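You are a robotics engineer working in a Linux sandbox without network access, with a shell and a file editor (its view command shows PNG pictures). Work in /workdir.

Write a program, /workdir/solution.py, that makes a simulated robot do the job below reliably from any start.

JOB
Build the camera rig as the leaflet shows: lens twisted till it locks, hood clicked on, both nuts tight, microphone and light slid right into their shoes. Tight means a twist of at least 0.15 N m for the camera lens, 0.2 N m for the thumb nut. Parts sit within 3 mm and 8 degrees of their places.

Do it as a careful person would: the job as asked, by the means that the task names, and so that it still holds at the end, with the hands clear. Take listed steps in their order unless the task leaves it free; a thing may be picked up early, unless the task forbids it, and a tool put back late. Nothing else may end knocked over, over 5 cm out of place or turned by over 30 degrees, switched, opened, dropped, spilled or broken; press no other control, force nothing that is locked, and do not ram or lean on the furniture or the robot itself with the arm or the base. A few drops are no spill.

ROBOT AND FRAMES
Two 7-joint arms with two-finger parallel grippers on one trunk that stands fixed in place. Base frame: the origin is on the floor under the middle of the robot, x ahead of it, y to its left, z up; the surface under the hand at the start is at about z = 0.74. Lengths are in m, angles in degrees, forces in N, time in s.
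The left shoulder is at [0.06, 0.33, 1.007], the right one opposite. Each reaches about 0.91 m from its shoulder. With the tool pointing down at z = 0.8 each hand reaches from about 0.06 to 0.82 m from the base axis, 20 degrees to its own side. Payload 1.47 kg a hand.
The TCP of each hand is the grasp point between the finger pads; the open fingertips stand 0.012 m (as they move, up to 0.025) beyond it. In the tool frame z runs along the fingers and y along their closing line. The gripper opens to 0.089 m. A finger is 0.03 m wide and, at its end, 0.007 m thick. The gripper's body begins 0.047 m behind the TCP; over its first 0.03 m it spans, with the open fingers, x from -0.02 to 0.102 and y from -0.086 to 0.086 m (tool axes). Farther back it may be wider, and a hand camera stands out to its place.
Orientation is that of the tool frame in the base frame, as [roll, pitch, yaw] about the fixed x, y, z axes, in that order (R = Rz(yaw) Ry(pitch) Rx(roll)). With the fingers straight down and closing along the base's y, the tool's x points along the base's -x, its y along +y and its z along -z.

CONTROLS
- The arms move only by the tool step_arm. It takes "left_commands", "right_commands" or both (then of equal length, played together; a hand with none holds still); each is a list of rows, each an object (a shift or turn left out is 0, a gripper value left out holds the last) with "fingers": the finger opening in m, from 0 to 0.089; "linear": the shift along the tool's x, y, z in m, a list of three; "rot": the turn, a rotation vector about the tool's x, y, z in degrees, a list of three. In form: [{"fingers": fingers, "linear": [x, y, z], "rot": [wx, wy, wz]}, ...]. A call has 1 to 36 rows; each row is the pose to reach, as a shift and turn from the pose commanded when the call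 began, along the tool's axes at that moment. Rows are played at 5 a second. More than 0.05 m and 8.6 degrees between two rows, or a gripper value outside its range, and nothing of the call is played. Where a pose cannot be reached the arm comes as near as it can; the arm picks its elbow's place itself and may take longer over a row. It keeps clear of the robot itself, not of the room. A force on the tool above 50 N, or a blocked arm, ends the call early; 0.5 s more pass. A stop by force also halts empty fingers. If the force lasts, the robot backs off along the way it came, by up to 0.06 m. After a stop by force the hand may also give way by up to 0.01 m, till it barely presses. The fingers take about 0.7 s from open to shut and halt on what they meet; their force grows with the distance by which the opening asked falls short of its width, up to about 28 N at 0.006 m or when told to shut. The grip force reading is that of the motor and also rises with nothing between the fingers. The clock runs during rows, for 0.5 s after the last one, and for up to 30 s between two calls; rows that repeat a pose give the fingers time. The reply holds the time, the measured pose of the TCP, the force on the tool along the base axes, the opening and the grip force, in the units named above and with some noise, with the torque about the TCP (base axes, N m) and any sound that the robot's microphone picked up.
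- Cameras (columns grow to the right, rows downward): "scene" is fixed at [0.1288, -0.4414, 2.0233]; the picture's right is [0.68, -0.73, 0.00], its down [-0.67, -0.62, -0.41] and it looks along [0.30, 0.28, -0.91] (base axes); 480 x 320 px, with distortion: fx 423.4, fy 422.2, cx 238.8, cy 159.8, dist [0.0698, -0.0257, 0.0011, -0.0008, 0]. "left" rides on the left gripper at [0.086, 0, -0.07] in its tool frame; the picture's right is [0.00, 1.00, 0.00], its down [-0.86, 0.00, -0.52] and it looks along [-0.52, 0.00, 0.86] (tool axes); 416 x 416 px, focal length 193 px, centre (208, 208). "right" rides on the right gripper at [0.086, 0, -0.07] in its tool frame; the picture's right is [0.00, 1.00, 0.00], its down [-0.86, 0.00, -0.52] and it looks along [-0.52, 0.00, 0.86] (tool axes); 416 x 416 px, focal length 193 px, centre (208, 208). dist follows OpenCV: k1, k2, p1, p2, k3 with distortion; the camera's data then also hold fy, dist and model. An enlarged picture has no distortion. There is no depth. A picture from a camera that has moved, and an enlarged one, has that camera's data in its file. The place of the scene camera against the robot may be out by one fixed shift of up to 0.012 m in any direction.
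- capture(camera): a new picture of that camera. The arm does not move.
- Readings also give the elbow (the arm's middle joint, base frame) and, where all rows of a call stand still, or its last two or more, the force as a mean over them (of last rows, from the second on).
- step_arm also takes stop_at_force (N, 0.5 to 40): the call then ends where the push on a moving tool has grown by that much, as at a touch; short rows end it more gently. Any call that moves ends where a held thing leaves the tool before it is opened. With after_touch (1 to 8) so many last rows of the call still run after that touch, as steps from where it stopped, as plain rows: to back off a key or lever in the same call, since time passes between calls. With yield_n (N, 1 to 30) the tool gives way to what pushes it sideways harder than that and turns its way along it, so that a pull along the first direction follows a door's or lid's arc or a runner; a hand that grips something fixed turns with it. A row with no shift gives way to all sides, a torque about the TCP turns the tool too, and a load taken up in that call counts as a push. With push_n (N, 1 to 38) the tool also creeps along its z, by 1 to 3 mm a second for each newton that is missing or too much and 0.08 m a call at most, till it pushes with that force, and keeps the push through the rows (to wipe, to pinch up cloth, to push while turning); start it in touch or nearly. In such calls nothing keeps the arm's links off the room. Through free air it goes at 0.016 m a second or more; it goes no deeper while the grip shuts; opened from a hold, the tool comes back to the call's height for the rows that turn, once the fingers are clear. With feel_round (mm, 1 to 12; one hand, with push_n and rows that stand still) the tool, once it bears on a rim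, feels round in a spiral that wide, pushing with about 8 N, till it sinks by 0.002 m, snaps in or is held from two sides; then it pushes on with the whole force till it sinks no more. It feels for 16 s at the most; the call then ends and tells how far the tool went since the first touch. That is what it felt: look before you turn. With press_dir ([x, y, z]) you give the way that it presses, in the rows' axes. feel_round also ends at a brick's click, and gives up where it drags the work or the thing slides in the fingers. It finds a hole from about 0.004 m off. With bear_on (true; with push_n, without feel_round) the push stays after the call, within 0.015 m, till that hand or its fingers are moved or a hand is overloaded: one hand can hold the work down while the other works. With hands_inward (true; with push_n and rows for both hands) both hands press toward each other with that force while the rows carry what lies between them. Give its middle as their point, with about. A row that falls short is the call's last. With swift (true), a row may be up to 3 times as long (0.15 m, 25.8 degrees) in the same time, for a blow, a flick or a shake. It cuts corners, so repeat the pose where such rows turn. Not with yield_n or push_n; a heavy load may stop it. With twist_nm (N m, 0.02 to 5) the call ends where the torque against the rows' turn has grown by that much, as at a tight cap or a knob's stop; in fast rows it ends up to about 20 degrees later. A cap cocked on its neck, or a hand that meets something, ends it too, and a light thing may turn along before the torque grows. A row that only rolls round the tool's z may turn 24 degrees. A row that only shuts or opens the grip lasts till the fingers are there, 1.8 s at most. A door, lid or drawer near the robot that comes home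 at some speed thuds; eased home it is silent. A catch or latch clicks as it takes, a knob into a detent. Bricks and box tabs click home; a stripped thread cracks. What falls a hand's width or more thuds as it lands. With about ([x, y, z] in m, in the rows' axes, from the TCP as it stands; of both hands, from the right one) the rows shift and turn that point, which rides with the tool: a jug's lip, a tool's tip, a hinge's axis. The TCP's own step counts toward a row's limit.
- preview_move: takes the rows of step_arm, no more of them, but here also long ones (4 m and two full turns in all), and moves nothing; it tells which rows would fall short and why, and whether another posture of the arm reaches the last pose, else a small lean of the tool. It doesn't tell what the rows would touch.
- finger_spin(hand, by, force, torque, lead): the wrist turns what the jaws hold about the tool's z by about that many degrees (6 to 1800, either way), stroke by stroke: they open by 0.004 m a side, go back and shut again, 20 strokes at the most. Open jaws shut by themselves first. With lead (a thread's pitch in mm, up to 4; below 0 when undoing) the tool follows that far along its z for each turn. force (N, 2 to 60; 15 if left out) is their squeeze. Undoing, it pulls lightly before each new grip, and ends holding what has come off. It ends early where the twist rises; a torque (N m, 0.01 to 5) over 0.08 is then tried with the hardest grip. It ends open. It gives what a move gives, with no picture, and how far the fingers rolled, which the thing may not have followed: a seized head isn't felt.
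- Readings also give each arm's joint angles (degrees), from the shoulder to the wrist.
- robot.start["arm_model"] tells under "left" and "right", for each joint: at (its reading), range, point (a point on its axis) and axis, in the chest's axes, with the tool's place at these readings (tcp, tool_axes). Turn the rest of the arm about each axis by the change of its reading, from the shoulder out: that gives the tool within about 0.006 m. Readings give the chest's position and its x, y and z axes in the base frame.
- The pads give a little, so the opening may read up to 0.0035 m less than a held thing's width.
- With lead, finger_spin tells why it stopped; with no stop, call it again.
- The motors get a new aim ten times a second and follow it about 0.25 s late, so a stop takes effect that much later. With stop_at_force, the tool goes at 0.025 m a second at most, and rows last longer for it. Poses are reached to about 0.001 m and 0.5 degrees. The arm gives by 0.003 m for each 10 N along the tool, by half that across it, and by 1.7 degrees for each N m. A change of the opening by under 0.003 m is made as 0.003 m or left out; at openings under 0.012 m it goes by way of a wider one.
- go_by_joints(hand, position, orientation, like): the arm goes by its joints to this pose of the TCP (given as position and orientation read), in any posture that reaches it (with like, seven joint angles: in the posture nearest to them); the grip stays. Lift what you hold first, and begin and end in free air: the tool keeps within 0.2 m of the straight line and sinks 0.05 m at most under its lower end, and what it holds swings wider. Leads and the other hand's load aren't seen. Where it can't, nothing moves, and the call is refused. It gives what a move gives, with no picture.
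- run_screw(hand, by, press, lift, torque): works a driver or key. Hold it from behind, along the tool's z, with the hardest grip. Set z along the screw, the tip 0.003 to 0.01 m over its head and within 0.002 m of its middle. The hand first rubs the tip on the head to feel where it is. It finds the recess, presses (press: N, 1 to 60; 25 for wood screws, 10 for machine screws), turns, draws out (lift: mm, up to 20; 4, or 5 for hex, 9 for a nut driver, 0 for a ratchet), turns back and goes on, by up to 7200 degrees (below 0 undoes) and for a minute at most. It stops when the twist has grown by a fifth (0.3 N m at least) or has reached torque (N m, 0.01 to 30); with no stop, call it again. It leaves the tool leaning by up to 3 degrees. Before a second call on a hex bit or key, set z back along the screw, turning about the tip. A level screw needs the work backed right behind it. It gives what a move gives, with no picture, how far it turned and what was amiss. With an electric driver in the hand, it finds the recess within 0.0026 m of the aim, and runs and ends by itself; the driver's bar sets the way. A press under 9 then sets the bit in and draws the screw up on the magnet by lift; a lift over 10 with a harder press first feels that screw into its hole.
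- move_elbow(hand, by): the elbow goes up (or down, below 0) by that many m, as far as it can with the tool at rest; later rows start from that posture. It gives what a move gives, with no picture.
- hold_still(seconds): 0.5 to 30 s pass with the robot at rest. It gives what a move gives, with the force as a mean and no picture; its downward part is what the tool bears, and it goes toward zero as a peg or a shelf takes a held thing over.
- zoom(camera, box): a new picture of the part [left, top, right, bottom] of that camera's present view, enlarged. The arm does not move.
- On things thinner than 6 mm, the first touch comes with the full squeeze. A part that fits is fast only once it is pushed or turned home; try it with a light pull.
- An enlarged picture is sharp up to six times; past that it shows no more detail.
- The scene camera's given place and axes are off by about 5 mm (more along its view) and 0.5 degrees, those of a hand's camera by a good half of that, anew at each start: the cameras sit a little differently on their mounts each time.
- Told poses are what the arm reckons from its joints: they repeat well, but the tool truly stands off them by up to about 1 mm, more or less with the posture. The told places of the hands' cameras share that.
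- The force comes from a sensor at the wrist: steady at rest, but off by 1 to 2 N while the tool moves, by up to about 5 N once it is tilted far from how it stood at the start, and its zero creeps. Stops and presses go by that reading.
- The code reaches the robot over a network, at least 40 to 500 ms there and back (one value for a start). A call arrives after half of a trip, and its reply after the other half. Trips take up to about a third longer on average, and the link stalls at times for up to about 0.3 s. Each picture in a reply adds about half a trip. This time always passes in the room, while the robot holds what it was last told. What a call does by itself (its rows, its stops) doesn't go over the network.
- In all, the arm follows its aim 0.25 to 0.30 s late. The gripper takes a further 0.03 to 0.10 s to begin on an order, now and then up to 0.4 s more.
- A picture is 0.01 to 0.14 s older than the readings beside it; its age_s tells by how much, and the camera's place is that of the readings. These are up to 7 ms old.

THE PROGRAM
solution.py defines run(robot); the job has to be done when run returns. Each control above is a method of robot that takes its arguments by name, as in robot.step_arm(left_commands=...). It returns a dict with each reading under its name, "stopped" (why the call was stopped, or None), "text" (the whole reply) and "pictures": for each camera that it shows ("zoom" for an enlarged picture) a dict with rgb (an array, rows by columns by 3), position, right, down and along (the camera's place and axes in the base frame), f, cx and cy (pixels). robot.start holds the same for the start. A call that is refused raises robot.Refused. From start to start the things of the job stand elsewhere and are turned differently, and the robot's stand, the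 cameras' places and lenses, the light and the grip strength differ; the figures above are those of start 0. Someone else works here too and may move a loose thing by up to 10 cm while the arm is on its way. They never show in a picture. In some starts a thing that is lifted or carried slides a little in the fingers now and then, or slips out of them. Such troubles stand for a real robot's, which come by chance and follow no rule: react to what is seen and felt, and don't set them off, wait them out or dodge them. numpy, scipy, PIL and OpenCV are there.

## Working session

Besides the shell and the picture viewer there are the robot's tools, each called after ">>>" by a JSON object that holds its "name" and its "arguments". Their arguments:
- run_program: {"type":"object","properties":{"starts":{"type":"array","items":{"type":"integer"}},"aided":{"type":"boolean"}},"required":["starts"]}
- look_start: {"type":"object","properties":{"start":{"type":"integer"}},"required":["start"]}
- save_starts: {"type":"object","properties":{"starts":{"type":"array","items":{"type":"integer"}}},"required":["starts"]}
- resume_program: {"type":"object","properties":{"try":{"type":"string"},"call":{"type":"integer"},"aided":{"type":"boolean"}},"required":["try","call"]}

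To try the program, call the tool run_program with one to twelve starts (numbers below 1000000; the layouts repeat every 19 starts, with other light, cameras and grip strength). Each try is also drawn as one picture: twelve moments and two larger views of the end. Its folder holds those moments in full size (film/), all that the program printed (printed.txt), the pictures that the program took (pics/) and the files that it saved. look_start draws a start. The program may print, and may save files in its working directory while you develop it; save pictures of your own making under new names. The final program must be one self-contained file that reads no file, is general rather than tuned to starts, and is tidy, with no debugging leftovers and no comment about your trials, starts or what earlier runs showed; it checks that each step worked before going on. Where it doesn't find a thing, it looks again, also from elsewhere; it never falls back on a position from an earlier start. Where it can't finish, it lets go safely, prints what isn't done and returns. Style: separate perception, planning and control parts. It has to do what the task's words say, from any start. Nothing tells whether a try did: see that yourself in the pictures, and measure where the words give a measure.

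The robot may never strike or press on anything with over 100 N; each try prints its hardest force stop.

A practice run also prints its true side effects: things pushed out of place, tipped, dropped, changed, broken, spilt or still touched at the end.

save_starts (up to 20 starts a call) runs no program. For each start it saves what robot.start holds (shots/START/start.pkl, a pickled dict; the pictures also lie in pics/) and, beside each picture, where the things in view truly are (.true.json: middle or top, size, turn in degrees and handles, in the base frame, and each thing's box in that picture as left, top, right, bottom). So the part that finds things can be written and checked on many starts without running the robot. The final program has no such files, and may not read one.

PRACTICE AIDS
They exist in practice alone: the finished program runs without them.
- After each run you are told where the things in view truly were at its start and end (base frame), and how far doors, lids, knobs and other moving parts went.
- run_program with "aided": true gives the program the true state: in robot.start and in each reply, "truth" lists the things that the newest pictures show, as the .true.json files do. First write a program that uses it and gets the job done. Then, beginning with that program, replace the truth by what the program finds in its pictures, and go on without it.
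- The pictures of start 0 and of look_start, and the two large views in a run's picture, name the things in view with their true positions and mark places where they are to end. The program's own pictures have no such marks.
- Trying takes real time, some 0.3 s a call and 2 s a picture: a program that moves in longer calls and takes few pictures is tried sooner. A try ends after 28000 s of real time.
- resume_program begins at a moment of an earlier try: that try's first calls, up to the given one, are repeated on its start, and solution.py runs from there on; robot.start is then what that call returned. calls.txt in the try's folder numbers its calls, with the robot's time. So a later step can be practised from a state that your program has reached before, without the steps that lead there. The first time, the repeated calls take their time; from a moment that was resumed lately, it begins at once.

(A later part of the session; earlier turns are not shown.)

```bash
cd /workdir; sed -n 288,306p src/45_plan.py; cat src/40_kin.py; cat dev/hook.py; cat dev/mk.py; cat dev/tp.py; cat dev/st.py
```

```text
        for _, twin in options[:4]:
            tools = site.tools(grasp, twin)
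            reach = self.reach(hand, tools, gap, points)
            if reach and self.reach(hand, [tools[-1] @ shift(z=-0.06), tools[-1]], gap, points):
                reach.grasp, reach.twin = grasp, twin
                return reach
        return None

    def holds(self, thing, where=None):
        """The hands and grasps that a thing is or can be held with, as (cost, hand, grasp, pick options)."""
        if where is None and isinstance(thing.carrier, Hand):
            return [(0.0, thing.carrier, Grasp(inverse(thing.local), thing.carrier.gap), None)]
        where = thing.pose if where is None else where
        points = np.vstack([self.obstacles(thing), apply(where, thing.kind.shape_at(where).cloud)])
        points = points[np.linalg.norm(points - where[:3, 3], axis=1) < 0.35]
        rated = [(hand, grasp, self.pick_costs(thing, where, hand, grasp, points))
                 for hand in self.world.hands for grasp in grasps_of(thing.kind)]
        return sorted(((o[0][0], hand, grasp, o) for hand, grasp, o in rated if o), key=lambda h: h[0])


# ======================================================================================
# Planning: arm kinematics
# ======================================================================================

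def rotations(axis, angles):
    """A stack of rotations about the y axis (1) or the z axis (2); angles in radians."""
    c, s = np.cos(angles), np.sin(angles)
    r = np.zeros(np.shape(angles) + (3, 3))
    i, j = (2, 0) if axis == 1 else (0, 1)
    r[..., axis, axis] = 1
    r[..., i, i] = r[..., j, j] = c
    r[..., j, i], r[..., i, j] = s, -s
    return r


class Kinematics:
    """Forward and closed-form inverse kinematics of one arm; the last joint is the free one."""

    UPPER = np.array([0.0525, 0, 0.293])
    FORE = np.array([-0.0775, 0, 0.3425])
    HAND = np.array([-0.076, 0, 0.2468])
    TOOL = np.diag([-1.0, -1.0, 1.0])

    def __init__(self, start, hand):
        model = start["arm_model"][hand]
        self.shoulder = np.array(start["chest position"]) + model["point"][0]
        self.limits = np.array(model["range"], float)
        self.side = 1.0 if hand == "left" else -1.0
        self.signs = np.where(np.arange(7) % 2 == 0, np.sign(model["axis"][0][2]), 1.0)

    def forward(self, joints):
        """The tool's pose, and the places of the shoulder, the elbow and the wrist."""
        q = np.radians(joints) * self.signs
        r = rotations(2, q[0]) @ rotations(1, q[1]) @ rotations(2, q[2])
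        elbow = self.shoulder + r @ self.UPPER
        r = r @ rotations(1, q[3])
        wrist = elbow + r @ self.FORE
        r = r @ rotations(2, q[4]) @ rotations(1, q[5])
        tool = pose(r @ rotations(2, q[6]) @ self.TOOL, wrist + r @ self.HAND)
        return tool, np.array([self.shoulder, elbow, wrist])

    def postures(self, tool):
        """All postures that reach a pose, and how awkward each is."""
        q7 = np.radians(np.arange(-172.0, 173.0, 2.0))
        r6 = tool[:3, :3] @ self.TOOL @ rotations(2, -q7)
        span = tool[:3, 3] - r6 @ self.HAND - self.shoulder
        a, b = np.linalg.norm(self.UPPER), np.linalg.norm(self.FORE)
        bend = (np.sum(span ** 2, 1) - a * a - b * b) / (2 * a * b)
        from_other = np.linalg.norm((span + 2 * self.shoulder * EY)[:, :2], axis=1)
        keep = (np.abs(bend) < 0.985) & (from_other > 0.22)
        q7, r6, u, bend = q7[keep], r6[keep], unit(span[keep]), np.arccos(bend[keep])
        q4 = bend + np.arctan2(*self.UPPER[::2]) - np.arctan2(*self.FORE[::2])
        r4 = rotations(1, q4)
        u3 = unit(self.UPPER + r4 @ self.FORE)
        v3 = np.cross(EY, u3)
        along, across = np.sum(r4[:, :, 2] * u3, 1), np.sum(r4[:, :, 2] * v3, 1)
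        y6 = r6[:, :, 1]
        lean = np.sum(y6 * u, 1)
        e1 = unit(y6 - lean[:, None] * u)
        c = -along * lean / (across * np.sqrt(np.maximum(1 - lean ** 2, 1e-12)))
        s = np.sqrt(np.maximum(1 - c ** 2, 0))
        found, costs = [], []
        for way in (1, -1):
            v = c[:, None] * e1 + way * s[:, None] * np.cross(u, e1)
            r3 = np.stack([u, v, np.cross(u, v)], 2) @ np.stack([u3, v3, np.cross(u3, v3)], 1)
            wrist = np.swapaxes(r3 @ r4, 1, 2) @ r6
            q5 = np.arctan2(-wrist[:, 0, 1], wrist[:, 1, 1])
            q6 = np.arctan2(-wrist[:, 2, 0], wrist[:, 2, 2])
            level = unit(np.cross(EZ, u))
            swivel = np.degrees(np.arctan2(r3[:, 2, 1], np.sum(r3[:, :, 1] * level, 1)))
            for flip in (1, -1):
                q2 = flip * np.arccos(np.clip(r3[:, 2, 2], -1, 1))
                q1 = np.arctan2(flip * r3[:, 1, 2], flip * r3[:, 0, 2])
                q3 = np.arctan2(flip * r3[:, 2, 1], -flip * r3[:, 2, 0])
                q = np.degrees(np.column_stack([q1, q2, q3, q4, q5, q6, q7])) * self.signs
                room = np.minimum(q - self.limits[:, 0], self.limits[:, 1] - q)
                good = (np.abs(c) < 1) & (room.min(1) > 4) & (np.abs(swivel) < 100)
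                cost = (((swivel + self.side * 10) / 50) ** 2 + (q[:, 2] / 130) ** 2 + (q[:, 4] / 130) ** 2
                        + np.sum((np.maximum(35 - room, 0) / 20) ** 2, 1)
                        + (np.maximum(35 - np.degrees(bend), 0) / 15) ** 2
                        + (np.maximum(20 - q[:, 5], 0) / 40) ** 2)
                found.append(q[good])
                costs.append(cost[good])
        return np.vstack(found), np.concatenate(costs)

    def best(self, tool, near=None, weight=1.0):
        """The most comfortable posture for a pose and its cost; None if there is none."""
        q, cost = self.postures(tool)
        if not len(q):
            return None, np.inf
        moved = 0 if near is None else weight * np.sum(((q - near) / 150) ** 2, 1)
        k = np.argmin(cost + moved)
        return q[k], cost[k]


# ---- development hook
import time, pickle, traceback, sys, os
np.set_printoptions(precision=2,suppress=True,linewidth=200)
NAMES={'rig base':'base','video camera':'camera','battery pack':'battery','top bar':'bar','wooden grip':'grip','shotgun microphone':'microphone','video light':'light','amber filter':'filter','camera lens':'lens','lens hood':'hood','thumb nut':'nut'}
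LOG=open('log.txt','w',buffering=1)
def log(*a): print(*a,file=LOG)
_print=print
def print(*a,**k):
    if not (a and a[0] in('twist','pull','face')): _print(*a,**k)
    if 'file' not in k: _print('##',*a,file=LOG)
PV=1
class Spy:
    def __init__(s,r,n=0):
        s.r=r; s.n=n; s.start=r.start; s.Refused=r.Refused; s.truth={}; s.t=0; s.W=None; s.stale={}; s.cpu=time.process_time()
    def __getattr__(s,name):
        def f(**kw):
            cpu=time.process_time()-s.cpu
            try: L=getattr(s.r,name)(**kw)
            except s.Refused as e:
                log('   REFUSED',name,e); raise
            finally: s.cpu=time.process_time()
            if name=='preview_move':
                log('       preview',L['text'][:150]); s.n+=PV; return L
            s.n+=1; s.last=L
            who=[f.name for f in traceback.extract_stack()[:-1] if f.name not in('call','play','follow','f','run','attempt','<module>','<listcomp>','<lambda>','wrapped','_run_code','_run_module_as_main','__enter__','__exit__')][-3:]
            h=kw.get('hand') or kw.get('camera') or ('left' if 'left_commands' in kw else 'right' if 'right_commands' in kw else None)
            opt={k:v for k,v in kw.items() if k in('stop_at_force','push_n','feel_round','twist_nm','yield_n','by','torque','lead')}
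            txt=''
            if 't' in L: s.t=L['t']
            for k in ([h] if h else ['left','right']):
                if k+'_position' in L:
                    txt+=' %s %s F%s g%.1f'%(k[0],np.array(L[k+'_position'])*1000,np.array(L.get(k+'_mean force',L[k+'_force'])),L[k+'_finger_gap']*1000)
            extra=[k[:260] for k in L['text'].split('\n') if ('out of reach' in k or not k.startswith(('left','right','chest','t:','stops so','picture','truth','stopped'))) and name not in('zoom','capture')]
            st=(L.get('stopped') or '').replace('the force on the tool ','').split('; the commanded')[0][:200]
            log('%d t%.0f%s %s %s'%(s.n,s.t,' cpu%.1f'%cpu if cpu>1 else '','>'.join(who),name if name!='step_arm' else ''),opt or '',txt,st,extra or '')
            for t in L.get('truth') or []:
                k=NAMES.get(t['name'])
                if k and name in('zoom','capture'): s.truth.setdefault(s.n,[]).append((k,t))
            if s.W and name in('zoom','capture'):
                for t in s.W.known():
                    c=[(np.linalg.norm(np.array(u['centre'])-t.middle()),u) for k,u in s.truth.get(s.n,[]) if k==t.name.split()[-1]]
                    if c:
                        d,u=min(c,key=lambda c:c[0]); two=t.name.endswith(('nut','grip')) and len(c)<2 and d>0.105
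                        if d>(0.0035 if isinstance(t.carrier,Hand) else 0.007) and not two and abs(d-s.stale.get(t.name,0))>0.002 and s.n>30:
                            s.stale[t.name]=d; log('       STALE',t.name,'in hand' if isinstance(t.carrier,Hand) else '',(t.middle()-u['centre'])*1000,'tilt',u.get('tilt'))
            return L
        return f
def truth_err(t):
    c=[(np.linalg.norm(np.array(u['centre'])-t.middle()),u) for k,u in SPY.truth.get(SPY.n,[]) if k==t.name.split()[-1]]
    if not c: return ''
    u=min(c,key=lambda c:c[0])[1]
    b=angle_between(t.pose[:3,2],EZ)
    return 'err%s'%((t.middle()-u['centre'])*1000).round(1)+(' TILT %.0f true %s'%(b,u.get('tilt')) if abs(b-u.get('tilt',b))>2.5 else '')
SHOT=[0]
def overlay(views,things,tag):
    ims=[]
    for v in views[:3]:
        im=cv2.resize((255*(v.rgb/255.)**0.75).astype(np.uint8),None,fx=1.5,fy=1.5,interpolation=cv2.INTER_CUBIC)
        for k,t in enumerate(things):
            at=inverse(v.camera)@t.pose
            o=Outline(v,t.shape,lambda x:at,None,[(sh,inverse(v.camera)@w) for sh,w in v.grippers+[(u.shape,u.pose) for u in SPY.W.known() if u is not t]]); o.trace(0)
            for p in o.pixels(0): cv2.circle(im,tuple(int(a) for a in ((p+0.5)*1.5-0.5)*16),12,[(0,255,0),(255,0,255),(0,255,255),(255,255,0)][k%4],-1,cv2.LINE_AA,4)
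        ims.append(im)
    os.makedirs('ov',exist_ok=True)
    cv2.imwrite('ov/%03d_%s.jpg'%(SPY.n,tag),np.hstack(ims)[...,::-1])
def watch(name):
    old=getattr(Eyes,name)
    def wrapped(self,views,*a,**k):
        W=SPY.W; thing=a[0] if a else W.base; before=thing.pose; os.makedirs('fit',exist_ok=True); self.sup=[]
        pickle.dump(dict(name=name,thing=thing.name,views=[(cv2.imencode('.png',v.rgb)[1],v.told,v.f,v.centre,v.hand.name) for v in views],
            hands=[(h.pose,h.gap,h.mount,h.flaw) for h in W.hands],things={n:(getattr(t.carrier,'name',None),t.local,t.found,t.width) for n,t in W.things.items()},truth=SPY.truth.get(SPY.n,[])),open('fit/%03d_%s.pkl'%(SPY.n,name),'wb'))
        r=old(self,views,*a,**k)
        d=difference(before,thing.pose)
        log('      ',name,thing.name,'moved %.1f mm %.1f deg'%(d[0]*1000,d[1]),self.sup,truth_err(thing),np.array(thing.misfit())*(1000,1000,1) if name=='locate_seated' else '')
        if name!='locate_rig' or not r:
            overlay(views,[t for t in W.known() if t.carrier or t in (thing,W.base)],name+'_'+thing.name.replace(' ','_'))
        return r
    setattr(Eyes,name,wrapped)
for n in ('locate','locate_held','locate_rig','locate_seated'): watch(n)
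_t=Eyes.track
def trk(self,*a):
    r=_t(self,*a); self.sup.append(round(float(r),2)); return r
Eyes.track=trk; Eyes.sup=[]
_find=Chart.verify
def cf(self,thing,*a):
    r=_find(self,thing,*a); log('       find',thing.name,'%.2f'%r[0],None if r[1] is None else (r[1][:3,3]*1000,round(yaw_of(r[1])),round(r[1][2,2],1))); return r
Chart.verify=cf
_se=Eyes.search
def se(self,chart,things,*a):
    W=SPY.W
    if SPY.n>60:
        os.makedirs('fit',exist_ok=True)
        tru=[u for n in sorted(SPY.truth) if n>SPY.n-26 for u in SPY.truth[n]]
        pickle.dump(dict(name='search',thing=things[0].name if things else 'base',views=[(cv2.imencode('.png',v.rgb)[1],v.told,v.f,v.centre,v.hand.name) for v in chart.views],grippers=[[(at) for _,at in v.grippers] for v in chart.views],
            hands=[(h.pose,h.gap,h.mount,h.flaw) for h in W.hands],things={n:(getattr(t.carrier,'name',None),t.local,t.found,t.width) for n,t in W.things.items()},truth=tru,clutter=W.clutter,bare=W.bare),open('fit/%03d_search.pkl'%SPY.n,'wb'))
        for t in things: log('       truly',t.name,[(u['centre'],u['yaw'],u.get('tilt')) for k,u in tru if k==t.name.split()[-1]][-2:])
    return _se(self,chart,things,*a)
Eyes.search=se
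_rv=Eyes.review; _fit=Eyes.fit
def fit2(self,views,fr,*a,**k):
    r=_fit(self,views,fr,*a,**k)
    if sys._getframe(1).f_code.co_name=='review':
        t=fr.thing; h=r[None]; REV.append('%s %d %.2f%s'%(t.name,len(h),support(h),(np.array(t.misfit())*(1000,1000,1)).round(1) if t.fitted else ''))
    return r
REV=[]
def rv(self,views):
    REV.clear(); W=SPY.W; os.makedirs('fit',exist_ok=True)
    tru=[u for n in sorted(SPY.truth) if n>SPY.n-26 for u in SPY.truth[n]]
    pickle.dump(dict(name='review',thing=(W.lost()+[W.base])[0].name,views=[(cv2.imencode('.png',v.rgb)[1],v.told,v.f,v.centre,v.hand.name) for v in views],grippers=[[(at) for _,at in v.grippers] for v in views],
        hands=[(h.pose,h.gap,h.mount,h.flaw) for h in W.hands],things={n:(getattr(t.carrier,'name',None),t.local,t.found,t.width) for n,t in W.things.items()},truth=tru,clutter=W.clutter,bare=W.bare),open('fit/%03d_review.pkl'%SPY.n,'wb'))
    a=set(W.lost()); _rv(self,views); log('       review','; '.join(REV))
    if set(W.lost())-a: print('review lost',[t.name for t in set(W.lost())-a])
Eyes.review=rv; Eyes.fit=fit2
_tr=Planner.transfer
def tr(self,thing,*a):
    r=_tr(self,thing,*a)
    if sys._getframe(1).f_code.co_name=='bring': log('       plan',thing.name,r and [(x.hand.name,'tilt %.0f'%angle_between(x.poses[-1][:3,2],-EZ),'tcp',x.grasp.tool[:3,3]*1000,'gap %.0f'%(x.gap*1000)) for x in (r[0],r[2]) if x],r and bool(r[1]))
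    return r
Planner.transfer=tr
_lw=Planner.low_ways
def lw(self,hand,target):
    n=0
    for w in _lw(self,hand,target):
        n+=1; log('       low way',[round(p[2,3]*1000) for p in [hand.aim]+w],'turn %.0f'%difference(hand.aim,target)[1]); yield w
    log('       NO LOW WAY after',n)
Planner.low_ways=lw
def dump(b,k):
    W=b.world
    st=dict(k=k,n=SPY.n,clutter=W.clutter,bare=W.bare,hands=[(h.aim,h.mount,h.flaw) for h in W.hands],things={n:(getattr(t.carrier,'name',None),t.local,t.found,t.width) for n,t in W.things.items()},start={a:SPY.start[a] for a in('arm_model','chest position','pictures')})
    pickle.dump(st,open('state%02d.pkl'%k,'wb')); log('STATE',k,'call',SPY.n)
def restore(b,st):
    W=b.world; W.clutter,W.bare=st['clutter'],st['bare']
    for h,v in zip(W.hands,st['hands']): h.aim,h.mount,h.flaw=v
    for n,(c,l,f,w) in st['things'].items():
        t=W.things[n]; t.carrier=W.things.get(c) or {h.name:h for h in W.hands}.get(c); t.local,t.found,t.width=l,f,w
        if t.fitted: t.local=t.seat; t.done=True
    b.way_made=st['k']>3
def run(robot):
    global SPY
    st=pickle.loads(RESUME) if RESUME else None
    SPY=Spy(robot,st['n'] if st else 0)
    if st: SPY.start={**robot.start,**st['start']}
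    b=Builder(SPY); SPY.W=b.world; b.TRIES=TRIES
    t0=time.time()
    try:
        if st: restore(b,st)
        else: b.survey(); b.world.lost() and print('lost',[t.name for t in b.world.lost()])
        order=['face_base','battery','camera','make_way']+[t.name for t,_ in b.leaflet[2:]]; seen=set()
        while step:=b.next_step() or b.inspect():
            k=order.index(step[1].__name__ if step[0] is b.world.base else step[0].name)
            if k not in seen: seen.add(k); dump(b,k)
            if k>=UPTO: break
            b.work(*step)
        else:
            dump(b,14); b.leave(); print('BUILT')
        if 'extra' in globals(): extra(b)
    except Trouble as e: print('GAVE UP',e)
    except Exception: print('CRASH',traceback.format_exc()[-600:])
    print('real %.0f cpu %.0f'%(time.time()-t0,time.process_time()))
import sys,glob,pickle
sys.path.insert(0,'/workdir')
from build import build
a=dict(x.split('=') for x in sys.argv[1:])
res=None
if 'from' in a:
    r,k=a['from'].split(':'); d=glob.glob(f'/workdir/runs/{r}*')[0]; st=pickle.load(open(f'{d}/state{int(k):02d}.pkl','rb'))
    for p in st['start']['pictures'].values(): p['rgb']=[0]*len(p['rgb'])
    st['bare']=st['bare'].astype('float32'); st['clutter']=st['clutter'].astype('float32')
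    res=pickle.dumps(st); print('resume',d.split('/')[-1],'call',st['n'])
open('/tmp/cfg.py','w').write(f"import base64,zlib\nRESUME={'zlib.decompress(base64.b64decode(%r))'%__import__('base64').b64encode(__import__('zlib').compress(res)) if res else None}\nUPTO={a.get('upto',99)}\nTRIES={a.get('tries',6)}\n")
build(['/tmp/cfg.py','/workdir/dev/hook.py']+(['/workdir/dev/'+a['x']] if 'x' in a else [])); build(out='lib.py')
from ds import *
from lay import truth
def world(n):
    st=pickle.load(open(f'/workdir/shots/{n}/start.pkl','rb')); W=World(); tr=truth(n); set_truth(W,tr)
    class R: start=st
    Arms(R,W.hands); Eyes(R,W); P=Planner(W,st)
    for h in W.hands: h.joints=P.homes[h].joints; h.pose=h.aim=P.homes[h].poses[0]
    cl=np.vstack([t.cloud() for t in W.known()]); foot=cl[:,0].max()+0.02
    y, height = np.meshgrid(np.arange(-0.8, 0.5, 0.012), np.arange(0, 0.28, 0.01))
    pts=[np.column_stack([foot + 0.7 * height.ravel(), y.ravel(), TABLE_Z + height.ravel()])]
    for t in tr:
        if 'sail' in t['name']: pts.append(apply(flat_pose(*t['centre'][:2],t['yaw']),Shape().box((-25,25),(-66,66),(0,75)).cloud))
    W.clutter=np.vstack(pts)
    W.bare=np.mgrid[cl[:,0].min():foot:0.0025,cl[:,1].min():cl[:,1].max():0.0025].reshape(2,-1).T
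    return W,P
def desc(r): return 'NONE' if not r else '>'.join('%s%.0f'%(x.hand.name[0],angle_between(x.poses[-1][:3,2],-EZ)) for x in (r[0],r[2]))
if __name__=='__main__':
  for n in map(int,sys.argv[1:]):
    W,P=world(n); out=[]; t00=time.time()
    b=W.base
    out.append('cal%d,%d'%tuple(len(list(P.calibration_tour(h))) for h in W.hands)+' st%d,%d'%tuple(len(list(P.stations(h))) for h in W.hands))
    if b.pose[0,1]<0:
        s=table_site(b.pose@turn(EZ,180)); out.append('base '+desc(P.transfer(b,s))); b.put(s.seat)
    for t in list(W.things.values())[1:]:
        if t.name=='lens':
            for li in (P.in_the_way,P.hemmed_in):
                for u in li():
                    f=P.stopover(u); out.append('[aside %s %s]'%(u.name,f and desc(f[1])))
                    if f: u.put(f[0].seat); W.pair_up()
        W.pair_up()
        if t.known:
            t0=time.time(); site=rig_site(t)
            r=P.transfer(t,site); x=desc(r)
            if not r:
                f=P.stopover(t,site); x='via(%s)'%(f and desc(f[1]))
            if r and t.name=='hood':
                pl=r[2]; h=pl.hand; h.pose=pl.poses[2]; h.joints=P.postures(h,pl.poses)[-1]; h.gap=0.057
                s=P.steadying(h.other,W.things['camera'],Fitter.CAMERA_HOLDS,[pl.poses[-1]]); x+=' hold%s'%(s and round(angle_between(s.poses[-1][:3,2],-EZ)))
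                h.joints=P.homes[h].joints
            dt=time.time()-t0
            out.append('%s %s%s'%(t.name.split()[-1][:4],x,'(%.0fs)'%dt if dt>6 else ''))
        t.put(t.goal(),t.host)
    print(n,'|'.join(out),'%.0fs'%(time.time()-t00),flush=True)
import sys,glob,pickle,time
sys.path.insert(0,'/workdir')
from build import build; build(out='lib.py')
from lib import *
np.set_printoptions(precision=1,suppress=True,linewidth=200)
def state(run,k,things=None):
    d=glob.glob(f'/workdir/runs/{run}*')[0]
    st=pickle.load(open(f'{d}/state{k:02d}.pkl','rb')); W=World()
    W.clutter,W.bare=st['clutter'],st['bare']
    P=Planner(W,st['start'])
    for h,v in zip(W.hands,st['hands']):
        h.aim,h.mount,h.flaw=v; h.joints=P.homes[h].joints; h.pose=h.aim=P.homes[h].poses[0]; h.gap=0.088
    for n,(c,l,f,w) in (things or st['things']).items():
        t=W.things[n]; t.carrier=W.things.get(c) or {h.name:h for h in W.hands}.get(c); t.local,t.found,t.width=l,f,w
        if t.fitted: t.local=t.seat
    return W,P
def desc(r): return 'NONE' if not r else '>'.join('%s%.0f'%(x.hand.name[0],angle_between(x.poses[-1][:3,2],-EZ)) for x in (r[0],r[2]) if x)
```

```bash
cd /workdir; cat src/34_find.py src/36_eyes.py
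```

```text
# ======================================================================================
# Perception: finding things on the table
# ======================================================================================

def nearest_views(views, point, count):
    """The views that show a point largest."""
    seeing = []
    for view in views:
        seen = apply(inverse(view.camera), point)
        if view.holds(view.project(seen), 12) and view.open_pixels[tuple(view.project(seen)[::-1].astype(int))]:
            seeing.append((np.linalg.norm(seen) / view.f, view))
    return [view for _, view in sorted(seeing, key=lambda s: s[0])[:count]]


class Chart:
    """The space over the table in cells, coloured from several views.

    Layer 0 tells whether some view sees the table or a known thing through the cell, the others how many
    views see each paint that the known things don't explain.
    """

    CELL, STOREY, STOREYS = 2.5 * MM, 5 * MM, 36
    CORNER, SIZE = np.array([0.12, -0.76]), (400, 520)

    def __init__(self, views, known=()):
        self.views, pictures = views, []
        for view in views:
            explained = view.explained(known)
            layers = [np.maximum(view.paints[0], explained), *(view.paints[1:] * (1 - 0.7 * explained)), 1]
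            pictures.append([np.uint8(255 * layer * view.open_pixels) for layer in layers])
        self.cells = np.zeros((len(LAYERS), self.STOREYS, *self.SIZE), np.uint8)
        for k in range(self.STOREYS):
            plane = self.CELL * EY, self.CELL * EX, np.array([*self.CORNER, TABLE_Z + k * self.STOREY])
            total = np.zeros((len(LAYERS) + 1, *self.SIZE), np.uint16)
            for view, layers in zip(views, pictures):
                warped = np.array([cv2.warpPerspective(layer, view.homography(plane), self.SIZE[::-1],
                                                       flags=cv2.INTER_LINEAR | cv2.WARP_INVERSE_MAP) for layer in layers])
                total += warped
                np.maximum(self.cells[0, k], warped[0], out=self.cells[0, k])
            self.cells[1:, k] = np.float32(255) * total[1:-1] / np.maximum(total[-1], 300)

    def cells_of(self, points):
        return tuple(np.clip(np.round((points[:, :2] - self.CORNER) / self.CELL), 0, np.array(self.SIZE) - 1).astype(int).T)

    def room(self, parts):
        """Points on everything but the parts, and points of the table's top that nothing else takes up.

        What lies beyond the farthest part counts as a bank that rises from there.
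        """
        clouds = np.vstack([part.cloud() for part in parts])
        own = np.zeros(self.SIZE, bool)
        own[self.cells_of(clouds)] = True
        own = ndimage.distance_transform_edt(~own) * self.CELL
        foot = clouds[:, 0].max() + 0.02
        bare = ndimage.binary_opening(self.cells[0, 0] > 128, iterations=3)
        bare[int((foot - self.CORNER[0]) / self.CELL):] = False
        patches = ndimage.label(bare)[0]
        outline = cv2.convexHull(np.argwhere(patches == np.bincount(patches[bare]).argmax())[:, ::-1].astype(np.int32))
        top = ndimage.binary_erosion(cv2.fillConvexPoly(np.zeros(self.SIZE, np.uint8), outline, 1), iterations=3)
        foreign = ndimage.binary_opening(top & (self.cells[0, 0] < 128) & (own > 0.012), iterations=3)
        solid = (self.cells[0] < 128) & ndimage.binary_dilation(foreign, iterations=6) & (own > 0.008)
        solid = np.logical_and.accumulate(solid | (np.arange(self.STOREYS) < 6)[:, None, None]) & solid
        k, i, j = np.nonzero((solid & ~ndimage.binary_erosion(solid))[:, ::2, ::2])
        clutter = np.column_stack([self.CORNER + 2 * self.CELL * np.column_stack([i, j]), TABLE_Z + k * self.STOREY])
        y, height = np.meshgrid(np.arange(-0.8, 0.5, 0.012), np.arange(0, 0.28, 0.01))
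        bank = np.column_stack([foot + 0.7 * height.ravel(), y.ravel(), TABLE_Z + height.ravel()])
        free = top & (bare | (own < 0.012)) & ~ndimage.binary_dilation(foreign, iterations=6)
        return np.vstack([clutter, bank]), self.CORNER + self.CELL * np.argwhere(ndimage.binary_erosion(free, iterations=2))

    @staticmethod
    def stencil(kind, rest):
        """Points in a resting thing that show its paints from above, and points round it (paint 0)."""
        shape, dice = kind.shape_at(rest), np.random.default_rng(0)
        n = int(kind.radius / (2 * MM)) + 6
        xy = np.stack(np.meshgrid(*[np.arange(-n, n + 1) * 2 * MM] * 2, indexing="ij"), -1)
        feet = np.column_stack([xy.reshape(-1, 2) + apply(rest, kind.middle)[:2], np.full(xy.size // 2, -MM)])
        tops = 0.2 * shape.crossings(apply(inverse(rest), feet), apply(inverse(rest), feet + 0.2 * EZ))
        top = tops.max(1).reshape(xy.shape[:2])
        paint = np.array([LAYERS.index(p) for p in shape.paints])[tops.argmax(1)].reshape(top.shape)
        low = 0.9 if len(set(kind.shape.paints)) > 1 else 0.1 if shape is kind.shape else 0.5
        away, nearest = ndimage.distance_transform_edt(top == 0, return_indices=True)
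        groups = [(0, (away >= 2.5) & (away <= 4), 0.85 * top[tuple(nearest)])]
        for p in np.unique(paint[top > 0]):
            area = (top > 0) & (paint == p)
            core = ndimage.binary_erosion(area)
            groups.append((p, core if core.sum() > 0.3 * area.sum() else area, dice.uniform(low, 0.95, top.shape) * top))
        rows = []
        for p, area, z in groups:
            count = 40 if p == 0 else int(np.clip(5 * area.sum() ** 0.4, 4, 60))
            rows.append(dice.permutation(np.column_stack([xy[area], z[area], np.full(area.sum(), p)]))[:count])
        return np.vstack(rows)

    def matches(self, kind, rest, count, near=None):
        """The places where a thing lying that way fits the colours best, as (score, pose).

        They are sought all over the table's top, or else at all heights near a point.
        """
        stencil, edge = self.stencil(kind, rest), 52
        storeys = np.clip(np.round(stencil[:, 2] / self.STOREY), 0, self.STOREYS - 1).astype(int)
        paints, low, high, stride, lifts = stencil[:, 3].astype(int), np.array((edge, edge)), np.array(self.SIZE) - edge, 1, 1
        if near is not None:
            low, high = np.clip(np.ravel(self.cells_of(near[None])) + [[-40], [40]], (low, low + 2), (high - 2, high))
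            stride, lifts = 2, min(self.STOREYS - storeys.max(), 24)
        upright = abs(rest[2, 2]) > 0.99
        period = 180 if kind.fold == 2 and upright else 360
        turns = 1 if kind.round and upright else int(max(36, kind.radius / (1.6 * MM)) * period / 360 / stride)
        found = []
        for yaw in np.arange(turns) * period / turns:
            steps = np.clip(np.round(stencil[:, :2] @ turn(EZ, yaw)[:2, :2].T / self.CELL), -edge, edge).astype(int)
            sums = np.zeros((2, lifts, *-((low - high) // stride)), np.uint16)
            for paint, k, (i, j), (m, n) in zip(paints, storeys, low + steps, high + steps):
                sums[min(paint, 1)] += self.cells[paint, k:k + lifts, i:m:stride, j:n:stride]
            score = sums[0].astype(np.float32) * sums[1] / (255 ** 2 * np.sum(paints == 0) * np.sum(paints > 0))
            for _ in range(count):
                k, i, j = np.unravel_index(score.argmax(), score.shape)
                place = (*self.CORNER + (low + stride * np.array((i, j))) * self.CELL, TABLE_Z + k * self.STOREY)
                found.append((score.max(), np.array(place), yaw))
                score[:, max(i - 10, 0):i + 11, max(j - 10, 0):j + 11] = 0
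        best = []
        for score, place, yaw in sorted(found, key=lambda f: -f[0]):
            if all(np.linalg.norm(place - b[1]) > 0.02 or abs(wrap(yaw - b[2], period)) > 50 for b in best):
                best.append((score, place, yaw))
                if len(best) == count:
                    break
        centring = shift(*-apply(rest, kind.middle)[:2]) @ rest
        return [(score, shift(*place) @ turn(EZ, yaw) @ centring) for score, place, yaw in best]

    def guesses(self, kind, rests, near=None):
        return [(score * (1 if rest is kind.rests[0] else 0.9), where) for rest in rests
                for score, where in self.matches(kind, rest, 14 if near is None else 3, near)]

    def verify(self, thing, others, guesses, rough=False):
        """The guess at a thing's pose, apart from the others, that its edges and paints bear out best; with its merit."""
        def fits_in(where):
            cloud = apply(where, thing.kind.cloud[::5])
            return sum(other.shape.holds(apply(inverse(other.pose), cloud)).mean() for other in others) < 0.12

        trial, best = Thing(thing.name, thing.kind), (0.0, None)
        for score, where in itertools.islice((g for g in sorted(guesses, key=lambda g: -g[0]) if fits_in(g[1])), 30):
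            trial.put(where)
            views = nearest_views(self.views, trial.middle(), 4)
            if views and score > max(best[0], 0.2):
                if rough:
                    fit_things(views, [Freedom.propped(trial, 10)], (9, 7, 5, 4), others)
                hits = fit_things(views, [Freedom.resting(trial, 5)], (7, 5, 3, 2, 2)[2 * rough:], others)[trial]
                if fits_in(trial.pose):
                    best = max(best, (score * support(hits) * likeness(views, trial, others), trial.pose), key=lambda b: b[0])
        return best


class Eyes:
    """Takes pictures with the hands' cameras and keeps the world's poses true to them."""

    SEEN = 0.5
    NEAR = (2.5, 1.8, 1.2, 0.8)

    def __init__(self, robot, world):
        self.robot, self.world = robot, world
        for hand in world.hands:
            picture = robot.start["pictures"][hand.name]
            hand.mount = inverse(hand.pose) @ camera_pose(picture)
            hand.tint = np.median(np.asarray(picture["rgb"])[-30:-5, 130:-130], (0, 1)) + 8

    def look(self, hand, points=None):
        """A view from a hand: all of its picture, or an enlarged part that holds the points."""
        if points is None:
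            picture = self.robot.capture(camera=hand.name)["pictures"][hand.name]
        else:
            wide = self.robot.start["pictures"][hand.name]
            size = len(wide["rgb"])
            seen = apply(inverse(hand.pose @ hand.mount), points)
            pixels = np.clip(seen[:, :2] / np.maximum(seen[:, 2:], 0.02) * wide["f"] + size / 2, 0, size)
            side = int(np.clip(1.15 * np.ptp(pixels, axis=0).max() + 16, 70, size))
            left, top = (int(v) for v in np.clip((pixels.min(0) + pixels.max(0) - side) / 2, 0, size - side))
            picture = self.robot.zoom(camera=hand.name, box=[left, top, left + side, top + side])["pictures"]["zoom"]
        hand.pose = camera_pose(picture) @ inverse(hand.mount)
        return View(picture, hand, [(gripper_shape(round(h.gap, 3)), h.pose) for h in self.world.hands])

    def fit(self, views, freedom, reaches=NEAR, align=False):
        """Fits a thing together with what is fitted to it."""
        rigid = [Freedom.seated(t) for t in self.world.riders(freedom.thing)]
        return fit_things(views, [freedom, *rigid], reaches, self.world.known(), align=align)

    def track(self, views, thing, freedom, play, span, degrees, doubt=0.08):
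        """Fits a thing where it should be and at the likeliest poses round that; gives the support.

        Another pose has to fit better by the doubt to be believed.
        """
        here, things = thing.pose, [thing] + self.world.riders(thing)
        hits = self.fit(views, freedom(thing, play))[None]
        best, where = support(hits), thing.pose
        needed = best + doubt
        for enough in (0.98, 0.9):
            if needed > enough:
                break
            thing.put(where, thing.carrier)
            moves = likely_moves(views, things, self.world.known(), *freedom(thing, play).moves(span, degrees), 5)
            for start in moves @ where:
                if np.abs(apply(start, thing.kind.cloud) - apply(where, thing.kind.cloud)).max() > 1.5 * MM:
                    thing.put(start, thing.carrier)
                    self.fit(views, freedom(thing, 2.0))
                    found = support(self.fit(views, freedom(thing, 1.0))[None], len(hits))
                    if found > needed:
                        needed, best, where = found, found, thing.pose
        thing.put(where if best > self.SEEN else here, thing.carrier)
        return best

    def locate(self, views, thing):
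        """Measures a thing on the table near its known pose, either way round; tells whether it is there."""
        ways, standing = [], np.abs(thing.pose[2, :3]).argmax()
        reversible = thing.kind.fold == 1 or thing.kind.fold == 2 and standing < 2
        for span, degrees in ((14, 12), (6, 4))[:1 + reversible]:
            found = self.track(views, thing, Freedom.resting, 3.0, span, degrees)
            ways.append((found + likeness(views, thing, self.world.known()), found, thing.pose))
            thing.put(turn_about(thing.middle(), thing.pose[:3, standing], 180) @ thing.pose)
        _, found, where = max(ways, key=lambda way: way[0])
        thing.put(where)
        return found > self.SEEN

    def locate_held(self, views, thing):
        """Measures how a thing lies in the fingers, where it may have slid or swung; tells whether it shows."""
        doubt = 0.2 if len(views) == 1 else 0.08
        return (self.track(views, thing, Freedom.held, 0.7, 14, 30, doubt) > self.SEEN
                or self.track(views, thing, Freedom.askew, 3.0, 6, 8, doubt) > self.SEEN + 0.1)

    def locate_rig(self, views):
        """Measures the base with all that is fitted to it, and aligns the views on it; tells whether it shows."""
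        base = self.world.base
        base.put(flat_pose(*base.pose[:2, 3], yaw_of(base.pose)))
        seen = self.track(views, base, Freedom.resting, 1.5, 12, 5) > self.SEEN
        if seen:
            self.fit(views, Freedom.resting(base, 0.5), align=True)
        return seen

    def locate_seated(self, views, part):
        """Measures a part at its seat or on its way in; tells whether it shows there."""
        return self.track(views, part, Freedom.seated, 1.5, 24, 8) > self.SEEN

    def review(self, views):
        """Notes which things, of those that some views should show well, are no longer where they were left."""
        base = self.world.base
        near = nearest_views(views, base.middle(), 4)
        if base.known and len(near) > 1 and not self.locate_rig(near):
            base.lose()
        for thing in self.world.movable():
            near, here = nearest_views(views, thing.middle(), 3), thing.pose
            if len(near) < 2:
                continue
            hits = self.fit(near, (Freedom.seated if thing.fitted else Freedom.resting)(thing, 1.5), (2.5, 2))[None]
            shifted = thing.fitted and not thing.is_home()
            thing.put(here, thing.carrier)
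            if len(hits) > 60 and (shifted or support(hits) < 0.45):
                thing.lose()

    def calibrate(self, views):
        """Fits how the cameras truly sit on the hands, from views of the base; tells whether they agree."""
        for reaches in ((13, 10, 7, 4, 3), (4,) + self.NEAR):
            hits = fit_things(views, [Freedom.resting(self.world.base, 5)], reaches, calibrate={v.hand for v in views})
        return support(hits[None]) > 0.68

    def search(self, chart, things, least, rests=None):
        """Finds lost things in a chart, the large ones first; those that show with too little merit stay lost.

        A thing that has been seen before may also lie on others near that place, or at its seat.
        """
        for thing in sorted(things, key=lambda t: -t.kind.radius):
            kind, others = thing.kind, self.world.known()
            found = [chart.verify(thing, others, chart.guesses(kind, kind.rests[:rests]))]
            if found[0][0] < 0.6 and thing.last_seen is not None:
                found.append(chart.verify(thing, others, chart.guesses(kind, kind.leanings, thing.last_seen), True))
                if thing.host in others:
                    found.append(chart.verify(thing, others, [(0.8, thing.goal() @ shift(*s * thing.entry))
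                                                              for s in (0, 0.5, 1, 1.4)]))
            merit, where = max(found, key=lambda f: f[0])
            if merit > least:
                thing.put(where)
                if thing.host in others and thing.has_entered():
                    thing.put(where, thing.host)
            elif merit and thing.last_seen is None:
                thing.last_seen = apply(where, kind.middle)
```

```bash
cd /workdir; cat dev/lg.sh; cat dev/sub.py; for r in runs/04[1-3]_start*; do echo "$r: $(grep -c 'click_on>shove' $r/log.txt) shoves; $(grep 'click_on' $r/log.txt | grep -o 'heard[^]]*' | tr '\n' ';') ; holds_fast: $(grep -c 'click_on>holds_fast' $r/log.txt)"; done
```

```text
#!/bin/bash
# lg.sh RUN FROM TO : compact log
f=$(ls -d /workdir/runs/$1*|head -1)/log.txt
awk -v a=${2:-0} -v b=${3:-99999} '/^[0-9]+ t/{n=$1} n>=a&&n<=b' $f | grep -v "look zoom\|look capture" | sed 's/  */ /g; s/stopped in row/STOP/; s/ (left hand)//; s/ (right hand)//; s/changed by as much as was asked/force/; s/stop_at_force/saf/' | cut -c1-${W:-200}
def sub(f,a,b,n=1):
    f='/workdir/src/'+f if '/' not in f else f
    s=open(f).read(); assert a in s,(f,a); open(f,'w').write(s.replace(a,b,n))
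def between(f,a,b,new):
    f='/workdir/src/'+f; s=open(f).read(); i=s.index(a); j=s.index(b,i) if b else len(s); open(f,'w').write(s[:i]+new+s[j:])
runs/041_start0: 6 shoves; heard: snap'; ; holds_fast: 0
runs/041_start16: 6 shoves; heard: snap'; ; holds_fast: 0
runs/041_start17: 5 shoves; heard: snap'; ; holds_fast: 0
runs/041_start18: 5 shoves; heard: snap'; ; holds_fast: 0
runs/042_start20: 6 shoves; heard: snap'; ; holds_fast: 0
runs/042_start22: 0 shoves;  ; holds_fast: 0
runs/042_start24: 0 shoves;  ; holds_fast: 0
runs/042_start25: 0 shoves;  ; holds_fast: 0
runs/042_start26: 0 shoves;  ; holds_fast: 0
runs/042_start27: 6 shoves; heard: snap'; ; holds_fast: 0
runs/042_start29: 0 shoves;  ; holds_fast: 0
runs/042_start30: 5 shoves; heard: snap'; ; holds_fast: 0
runs/043_start21: 6 shoves; heard: snap'; ; holds_fast: 0
runs/043_start24: 6 shoves; heard: snap'; ; holds_fast: 0
runs/043_start25: 5 shoves; heard: snap'; ; holds_fast: 0
runs/043_start26: 5 shoves; heard: snap'; ; holds_fast: 0
runs/043_start32: 6 shoves; heard: snap'; ; holds_fast: 0
runs/043_start33: 6 shoves; heard: snap'; ; holds_fast: 0
runs/043_start34: 20 shoves;  ; holds_fast: 2
runs/043_start37: 6 shoves; heard: snap'; ; holds_fast: 0
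```

```bash
cd /workdir; for r in 043_start25 043_start33; do echo == $r; n=$(grep -n 'did not catch' runs/$r/log.txt | head -1 | cut -d: -f1); sed -n "$((n-26)),$((n))p" runs/$r/log.txt | cut -c1-230; done
```

```text
== 043_start25
151 t338 carry>gl>glide    l [578.9 -34.6 792.1] F[ 0.1  0.  -1.3] g54.1  
152 t343 enter>travel>swing go_by_joints   r [ 660.  -131.3 1000.6] F[0.2 0.2 0.5] g39.9  
153 t345 enter>gl>glide    r [ 659.8 -131.6  951.3] F[0.3 0.2 0.6] g87.6  
154 t345 sight>views_of>look zoom    
155 t345 sight>views_of>look zoom    
       locate_rig base moved 1.7 mm 0.5 deg [0.8] err[2.2 1.2 0.8] 
       locate_held lens moved 1.6 mm 2.3 deg [0.72] err[1.8 1.  0.9] 
156 t350 cpu3.1 lined_up>gl>glide    l [580.4 -33.3 792.8] F[ 0.4  0.1 -1.1] g53.6  
157 t352 twist_on>lined_up>touch  {'stop_at_force': 4}  l [599.5 -34.2 792.6] F[ 0.2  0.2 -1.4] g53.6  
158 t352 sight>views_of>look zoom    
159 t352 sight>views_of>look zoom    
       locate_rig base moved 0.6 mm 0.5 deg [0.72] err[2.1 1.4 0.6] 
       locate_held lens moved 0.6 mm 0.8 deg [0.84] err[ 2.   1.2 -0.2] 
160 t357 cpu2.6 twist_on>lined_up>settle    l [599.4 -34.1 793. ] F[ 0.3  0.1 -1.1] g53.6  
161 t358 twist_on>lined_up>settle    l [598.4 -35.5 794.1] F[ 0.6  0.1 -1.3] g53.6  
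162 t360 twist_on>lined_up>settle    l [599.5 -34.3 793.6] F[ 0.9  0.  -1.4] g53.6  
163 t361 twist_on>tap_in>settle    l [600.4 -34.4 793.8] F[ 0.5  0.  -1.2] g53.6  
164 t362 twist_on>tap_in>settle    l [600.2 -34.4 792.7] F[ 0.3  0.1 -1.4] g53.6  
165 t363 twist_on>tap_in>settle    l [599.5 -34.5 793.7] F[ 0.5  0.3 -1.3] g53.6  
166 t366 twist_on>tap_in>touch  {'stop_at_force': 2.5}  l [605.9 -35.  793.6] F[-0.1  0.1 -0.4] g53.6 stopped in row 9 (left hand): changed by as much as was asked 
167 t368 twist_on>twist>turn_by    l [605.7 -34.9 793.4] F[-0.08  0.3  -0.32] g53.6  
168 t373 work>twist_on>twist  {'twist_nm': 0.15}  l [605.1 -39.6 791.2] F[-0.25  0.56 -0.74] g53.6  
169 t375 twist_on>holds_fast>nudge    l [602.8 -39.6 791.7] F[ 0.38  0.29 -1.54] g53.6  
170 t377 twist_on>holds_fast>nudge    l [605.  -40.  791.7] F[-0.31  0.1  -1.15] g53.6  
171 t379 lined_up><genexpr>>touch  {'stop_at_force': 4}  l [598.3 -33.9 793.7] F[ 0.5 -0.1 -1.1] g53.6  
172 t381 lined_up><genexpr>>touch  {'stop_at_force': 4}  l [579.6 -33.1 792.9] F[ 0.5 -0.1 -1.1] g53.6  
## lens: the lens did not catch in its mount
== 043_start33
166 t318 carry>gl>glide    l [517.4 -96.9 793.3] F[-0.1 -0.2 -0.4] g53.1  
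167 t322 enter>travel>swing go_by_joints   r [ 584.9 -167.4 1000.2] F[ 0.3  0.1 -0.6] g35.3  
168 t324 enter>gl>glide    r [ 584.6 -167.7  966.6] F[ 0.4  0.4 -0.5] g88.0  
169 t324 sight>views_of>look zoom    
170 t324 sight>views_of>look zoom    
       locate_rig base moved 1.4 mm 0.0 deg [0.84] err[-1.3  0.3  0.4] 
       locate_held lens moved 0.8 mm 0.9 deg [0.68] err[ 0.8  1.3 -1.1] 
171 t327 cpu2.1 lined_up>gl>glide    l [515.3 -97.  794.2] F[ 0.  -0.2 -0.8] g53.1  
172 t328 twist_on>lined_up>touch  {'stop_at_force': 4}  l [534.8 -98.2 793.5] F[-0.2  0.1 -0.7] g53.1  
173 t328 sight>views_of>look zoom    
174 t328 sight>views_of>look zoom    
       locate_rig base moved 0.2 mm 0.0 deg [0.79] err[-1.3  0.4  0.3] 
       locate_held lens moved 0.2 mm 0.2 deg [0.75] err[ 1.2  1.1 -0.8] 
175 t332 cpu2.8 twist_on>lined_up>settle    l [534.6 -98.5 794. ] F[-0.4 -0.1 -0.7] g53.1  
176 t333 twist_on>lined_up>settle    l [534.8 -97.9 793.6] F[ 0.2  0.  -0.5] g53.1  
177 t334 twist_on>lined_up>settle    l [534.8 -97.9 793.7] F[ 0.2 -0.1 -0.4] g53.1  
178 t335 twist_on>tap_in>settle    l [536.  -97.5 794.4] F[-0.1 -0.4 -0.5] g53.1  
179 t336 twist_on>tap_in>settle    l [536.  -98.8 793.3] F[-0.4 -0.2 -0.6] g53.1  
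180 t337 twist_on>tap_in>settle    l [536.1 -97.5 794.1] F[-0.2 -0.5 -0.6] g53.1  
181 t340 twist_on>tap_in>touch  {'stop_at_force': 2.5}  l [543.1 -98.3 793.5] F[-0.6  0.1 -0.3] g53.1 stopped in row 9 (left hand): changed by as much as was asked 
182 t341 twist_on>twist>turn_by    l [542.9 -98.4 793.3] F[-0.45  0.12 -0.39] g53.1  
183 t348 work>twist_on>twist  {'twist_nm': 0.15}  l [ 542.7 -103.9  791.4] F[-0.48 -0.23 -0.25] g53.1  
184 t350 twist_on>holds_fast>nudge    l [ 539.3 -104.   790.6] F[-0.04 -0.28 -0.1 ] g53.1  
185 t352 twist_on>holds_fast>nudge    l [ 542.2 -104.1  791. ] F[-2.25  1.18  0.82] g53.1  
186 t354 lined_up><genexpr>>touch  {'stop_at_force': 4}  l [534.1 -97.6 794.1] F[ 0.4 -0.1 -0.8] g53.1  
187 t355 lined_up><genexpr>>touch  {'stop_at_force': 4}  l [516.  -96.6 793.3] F[ 0.1 -0.1 -0.3] g53.1  
## lens: the lens did not catch in its mount
```

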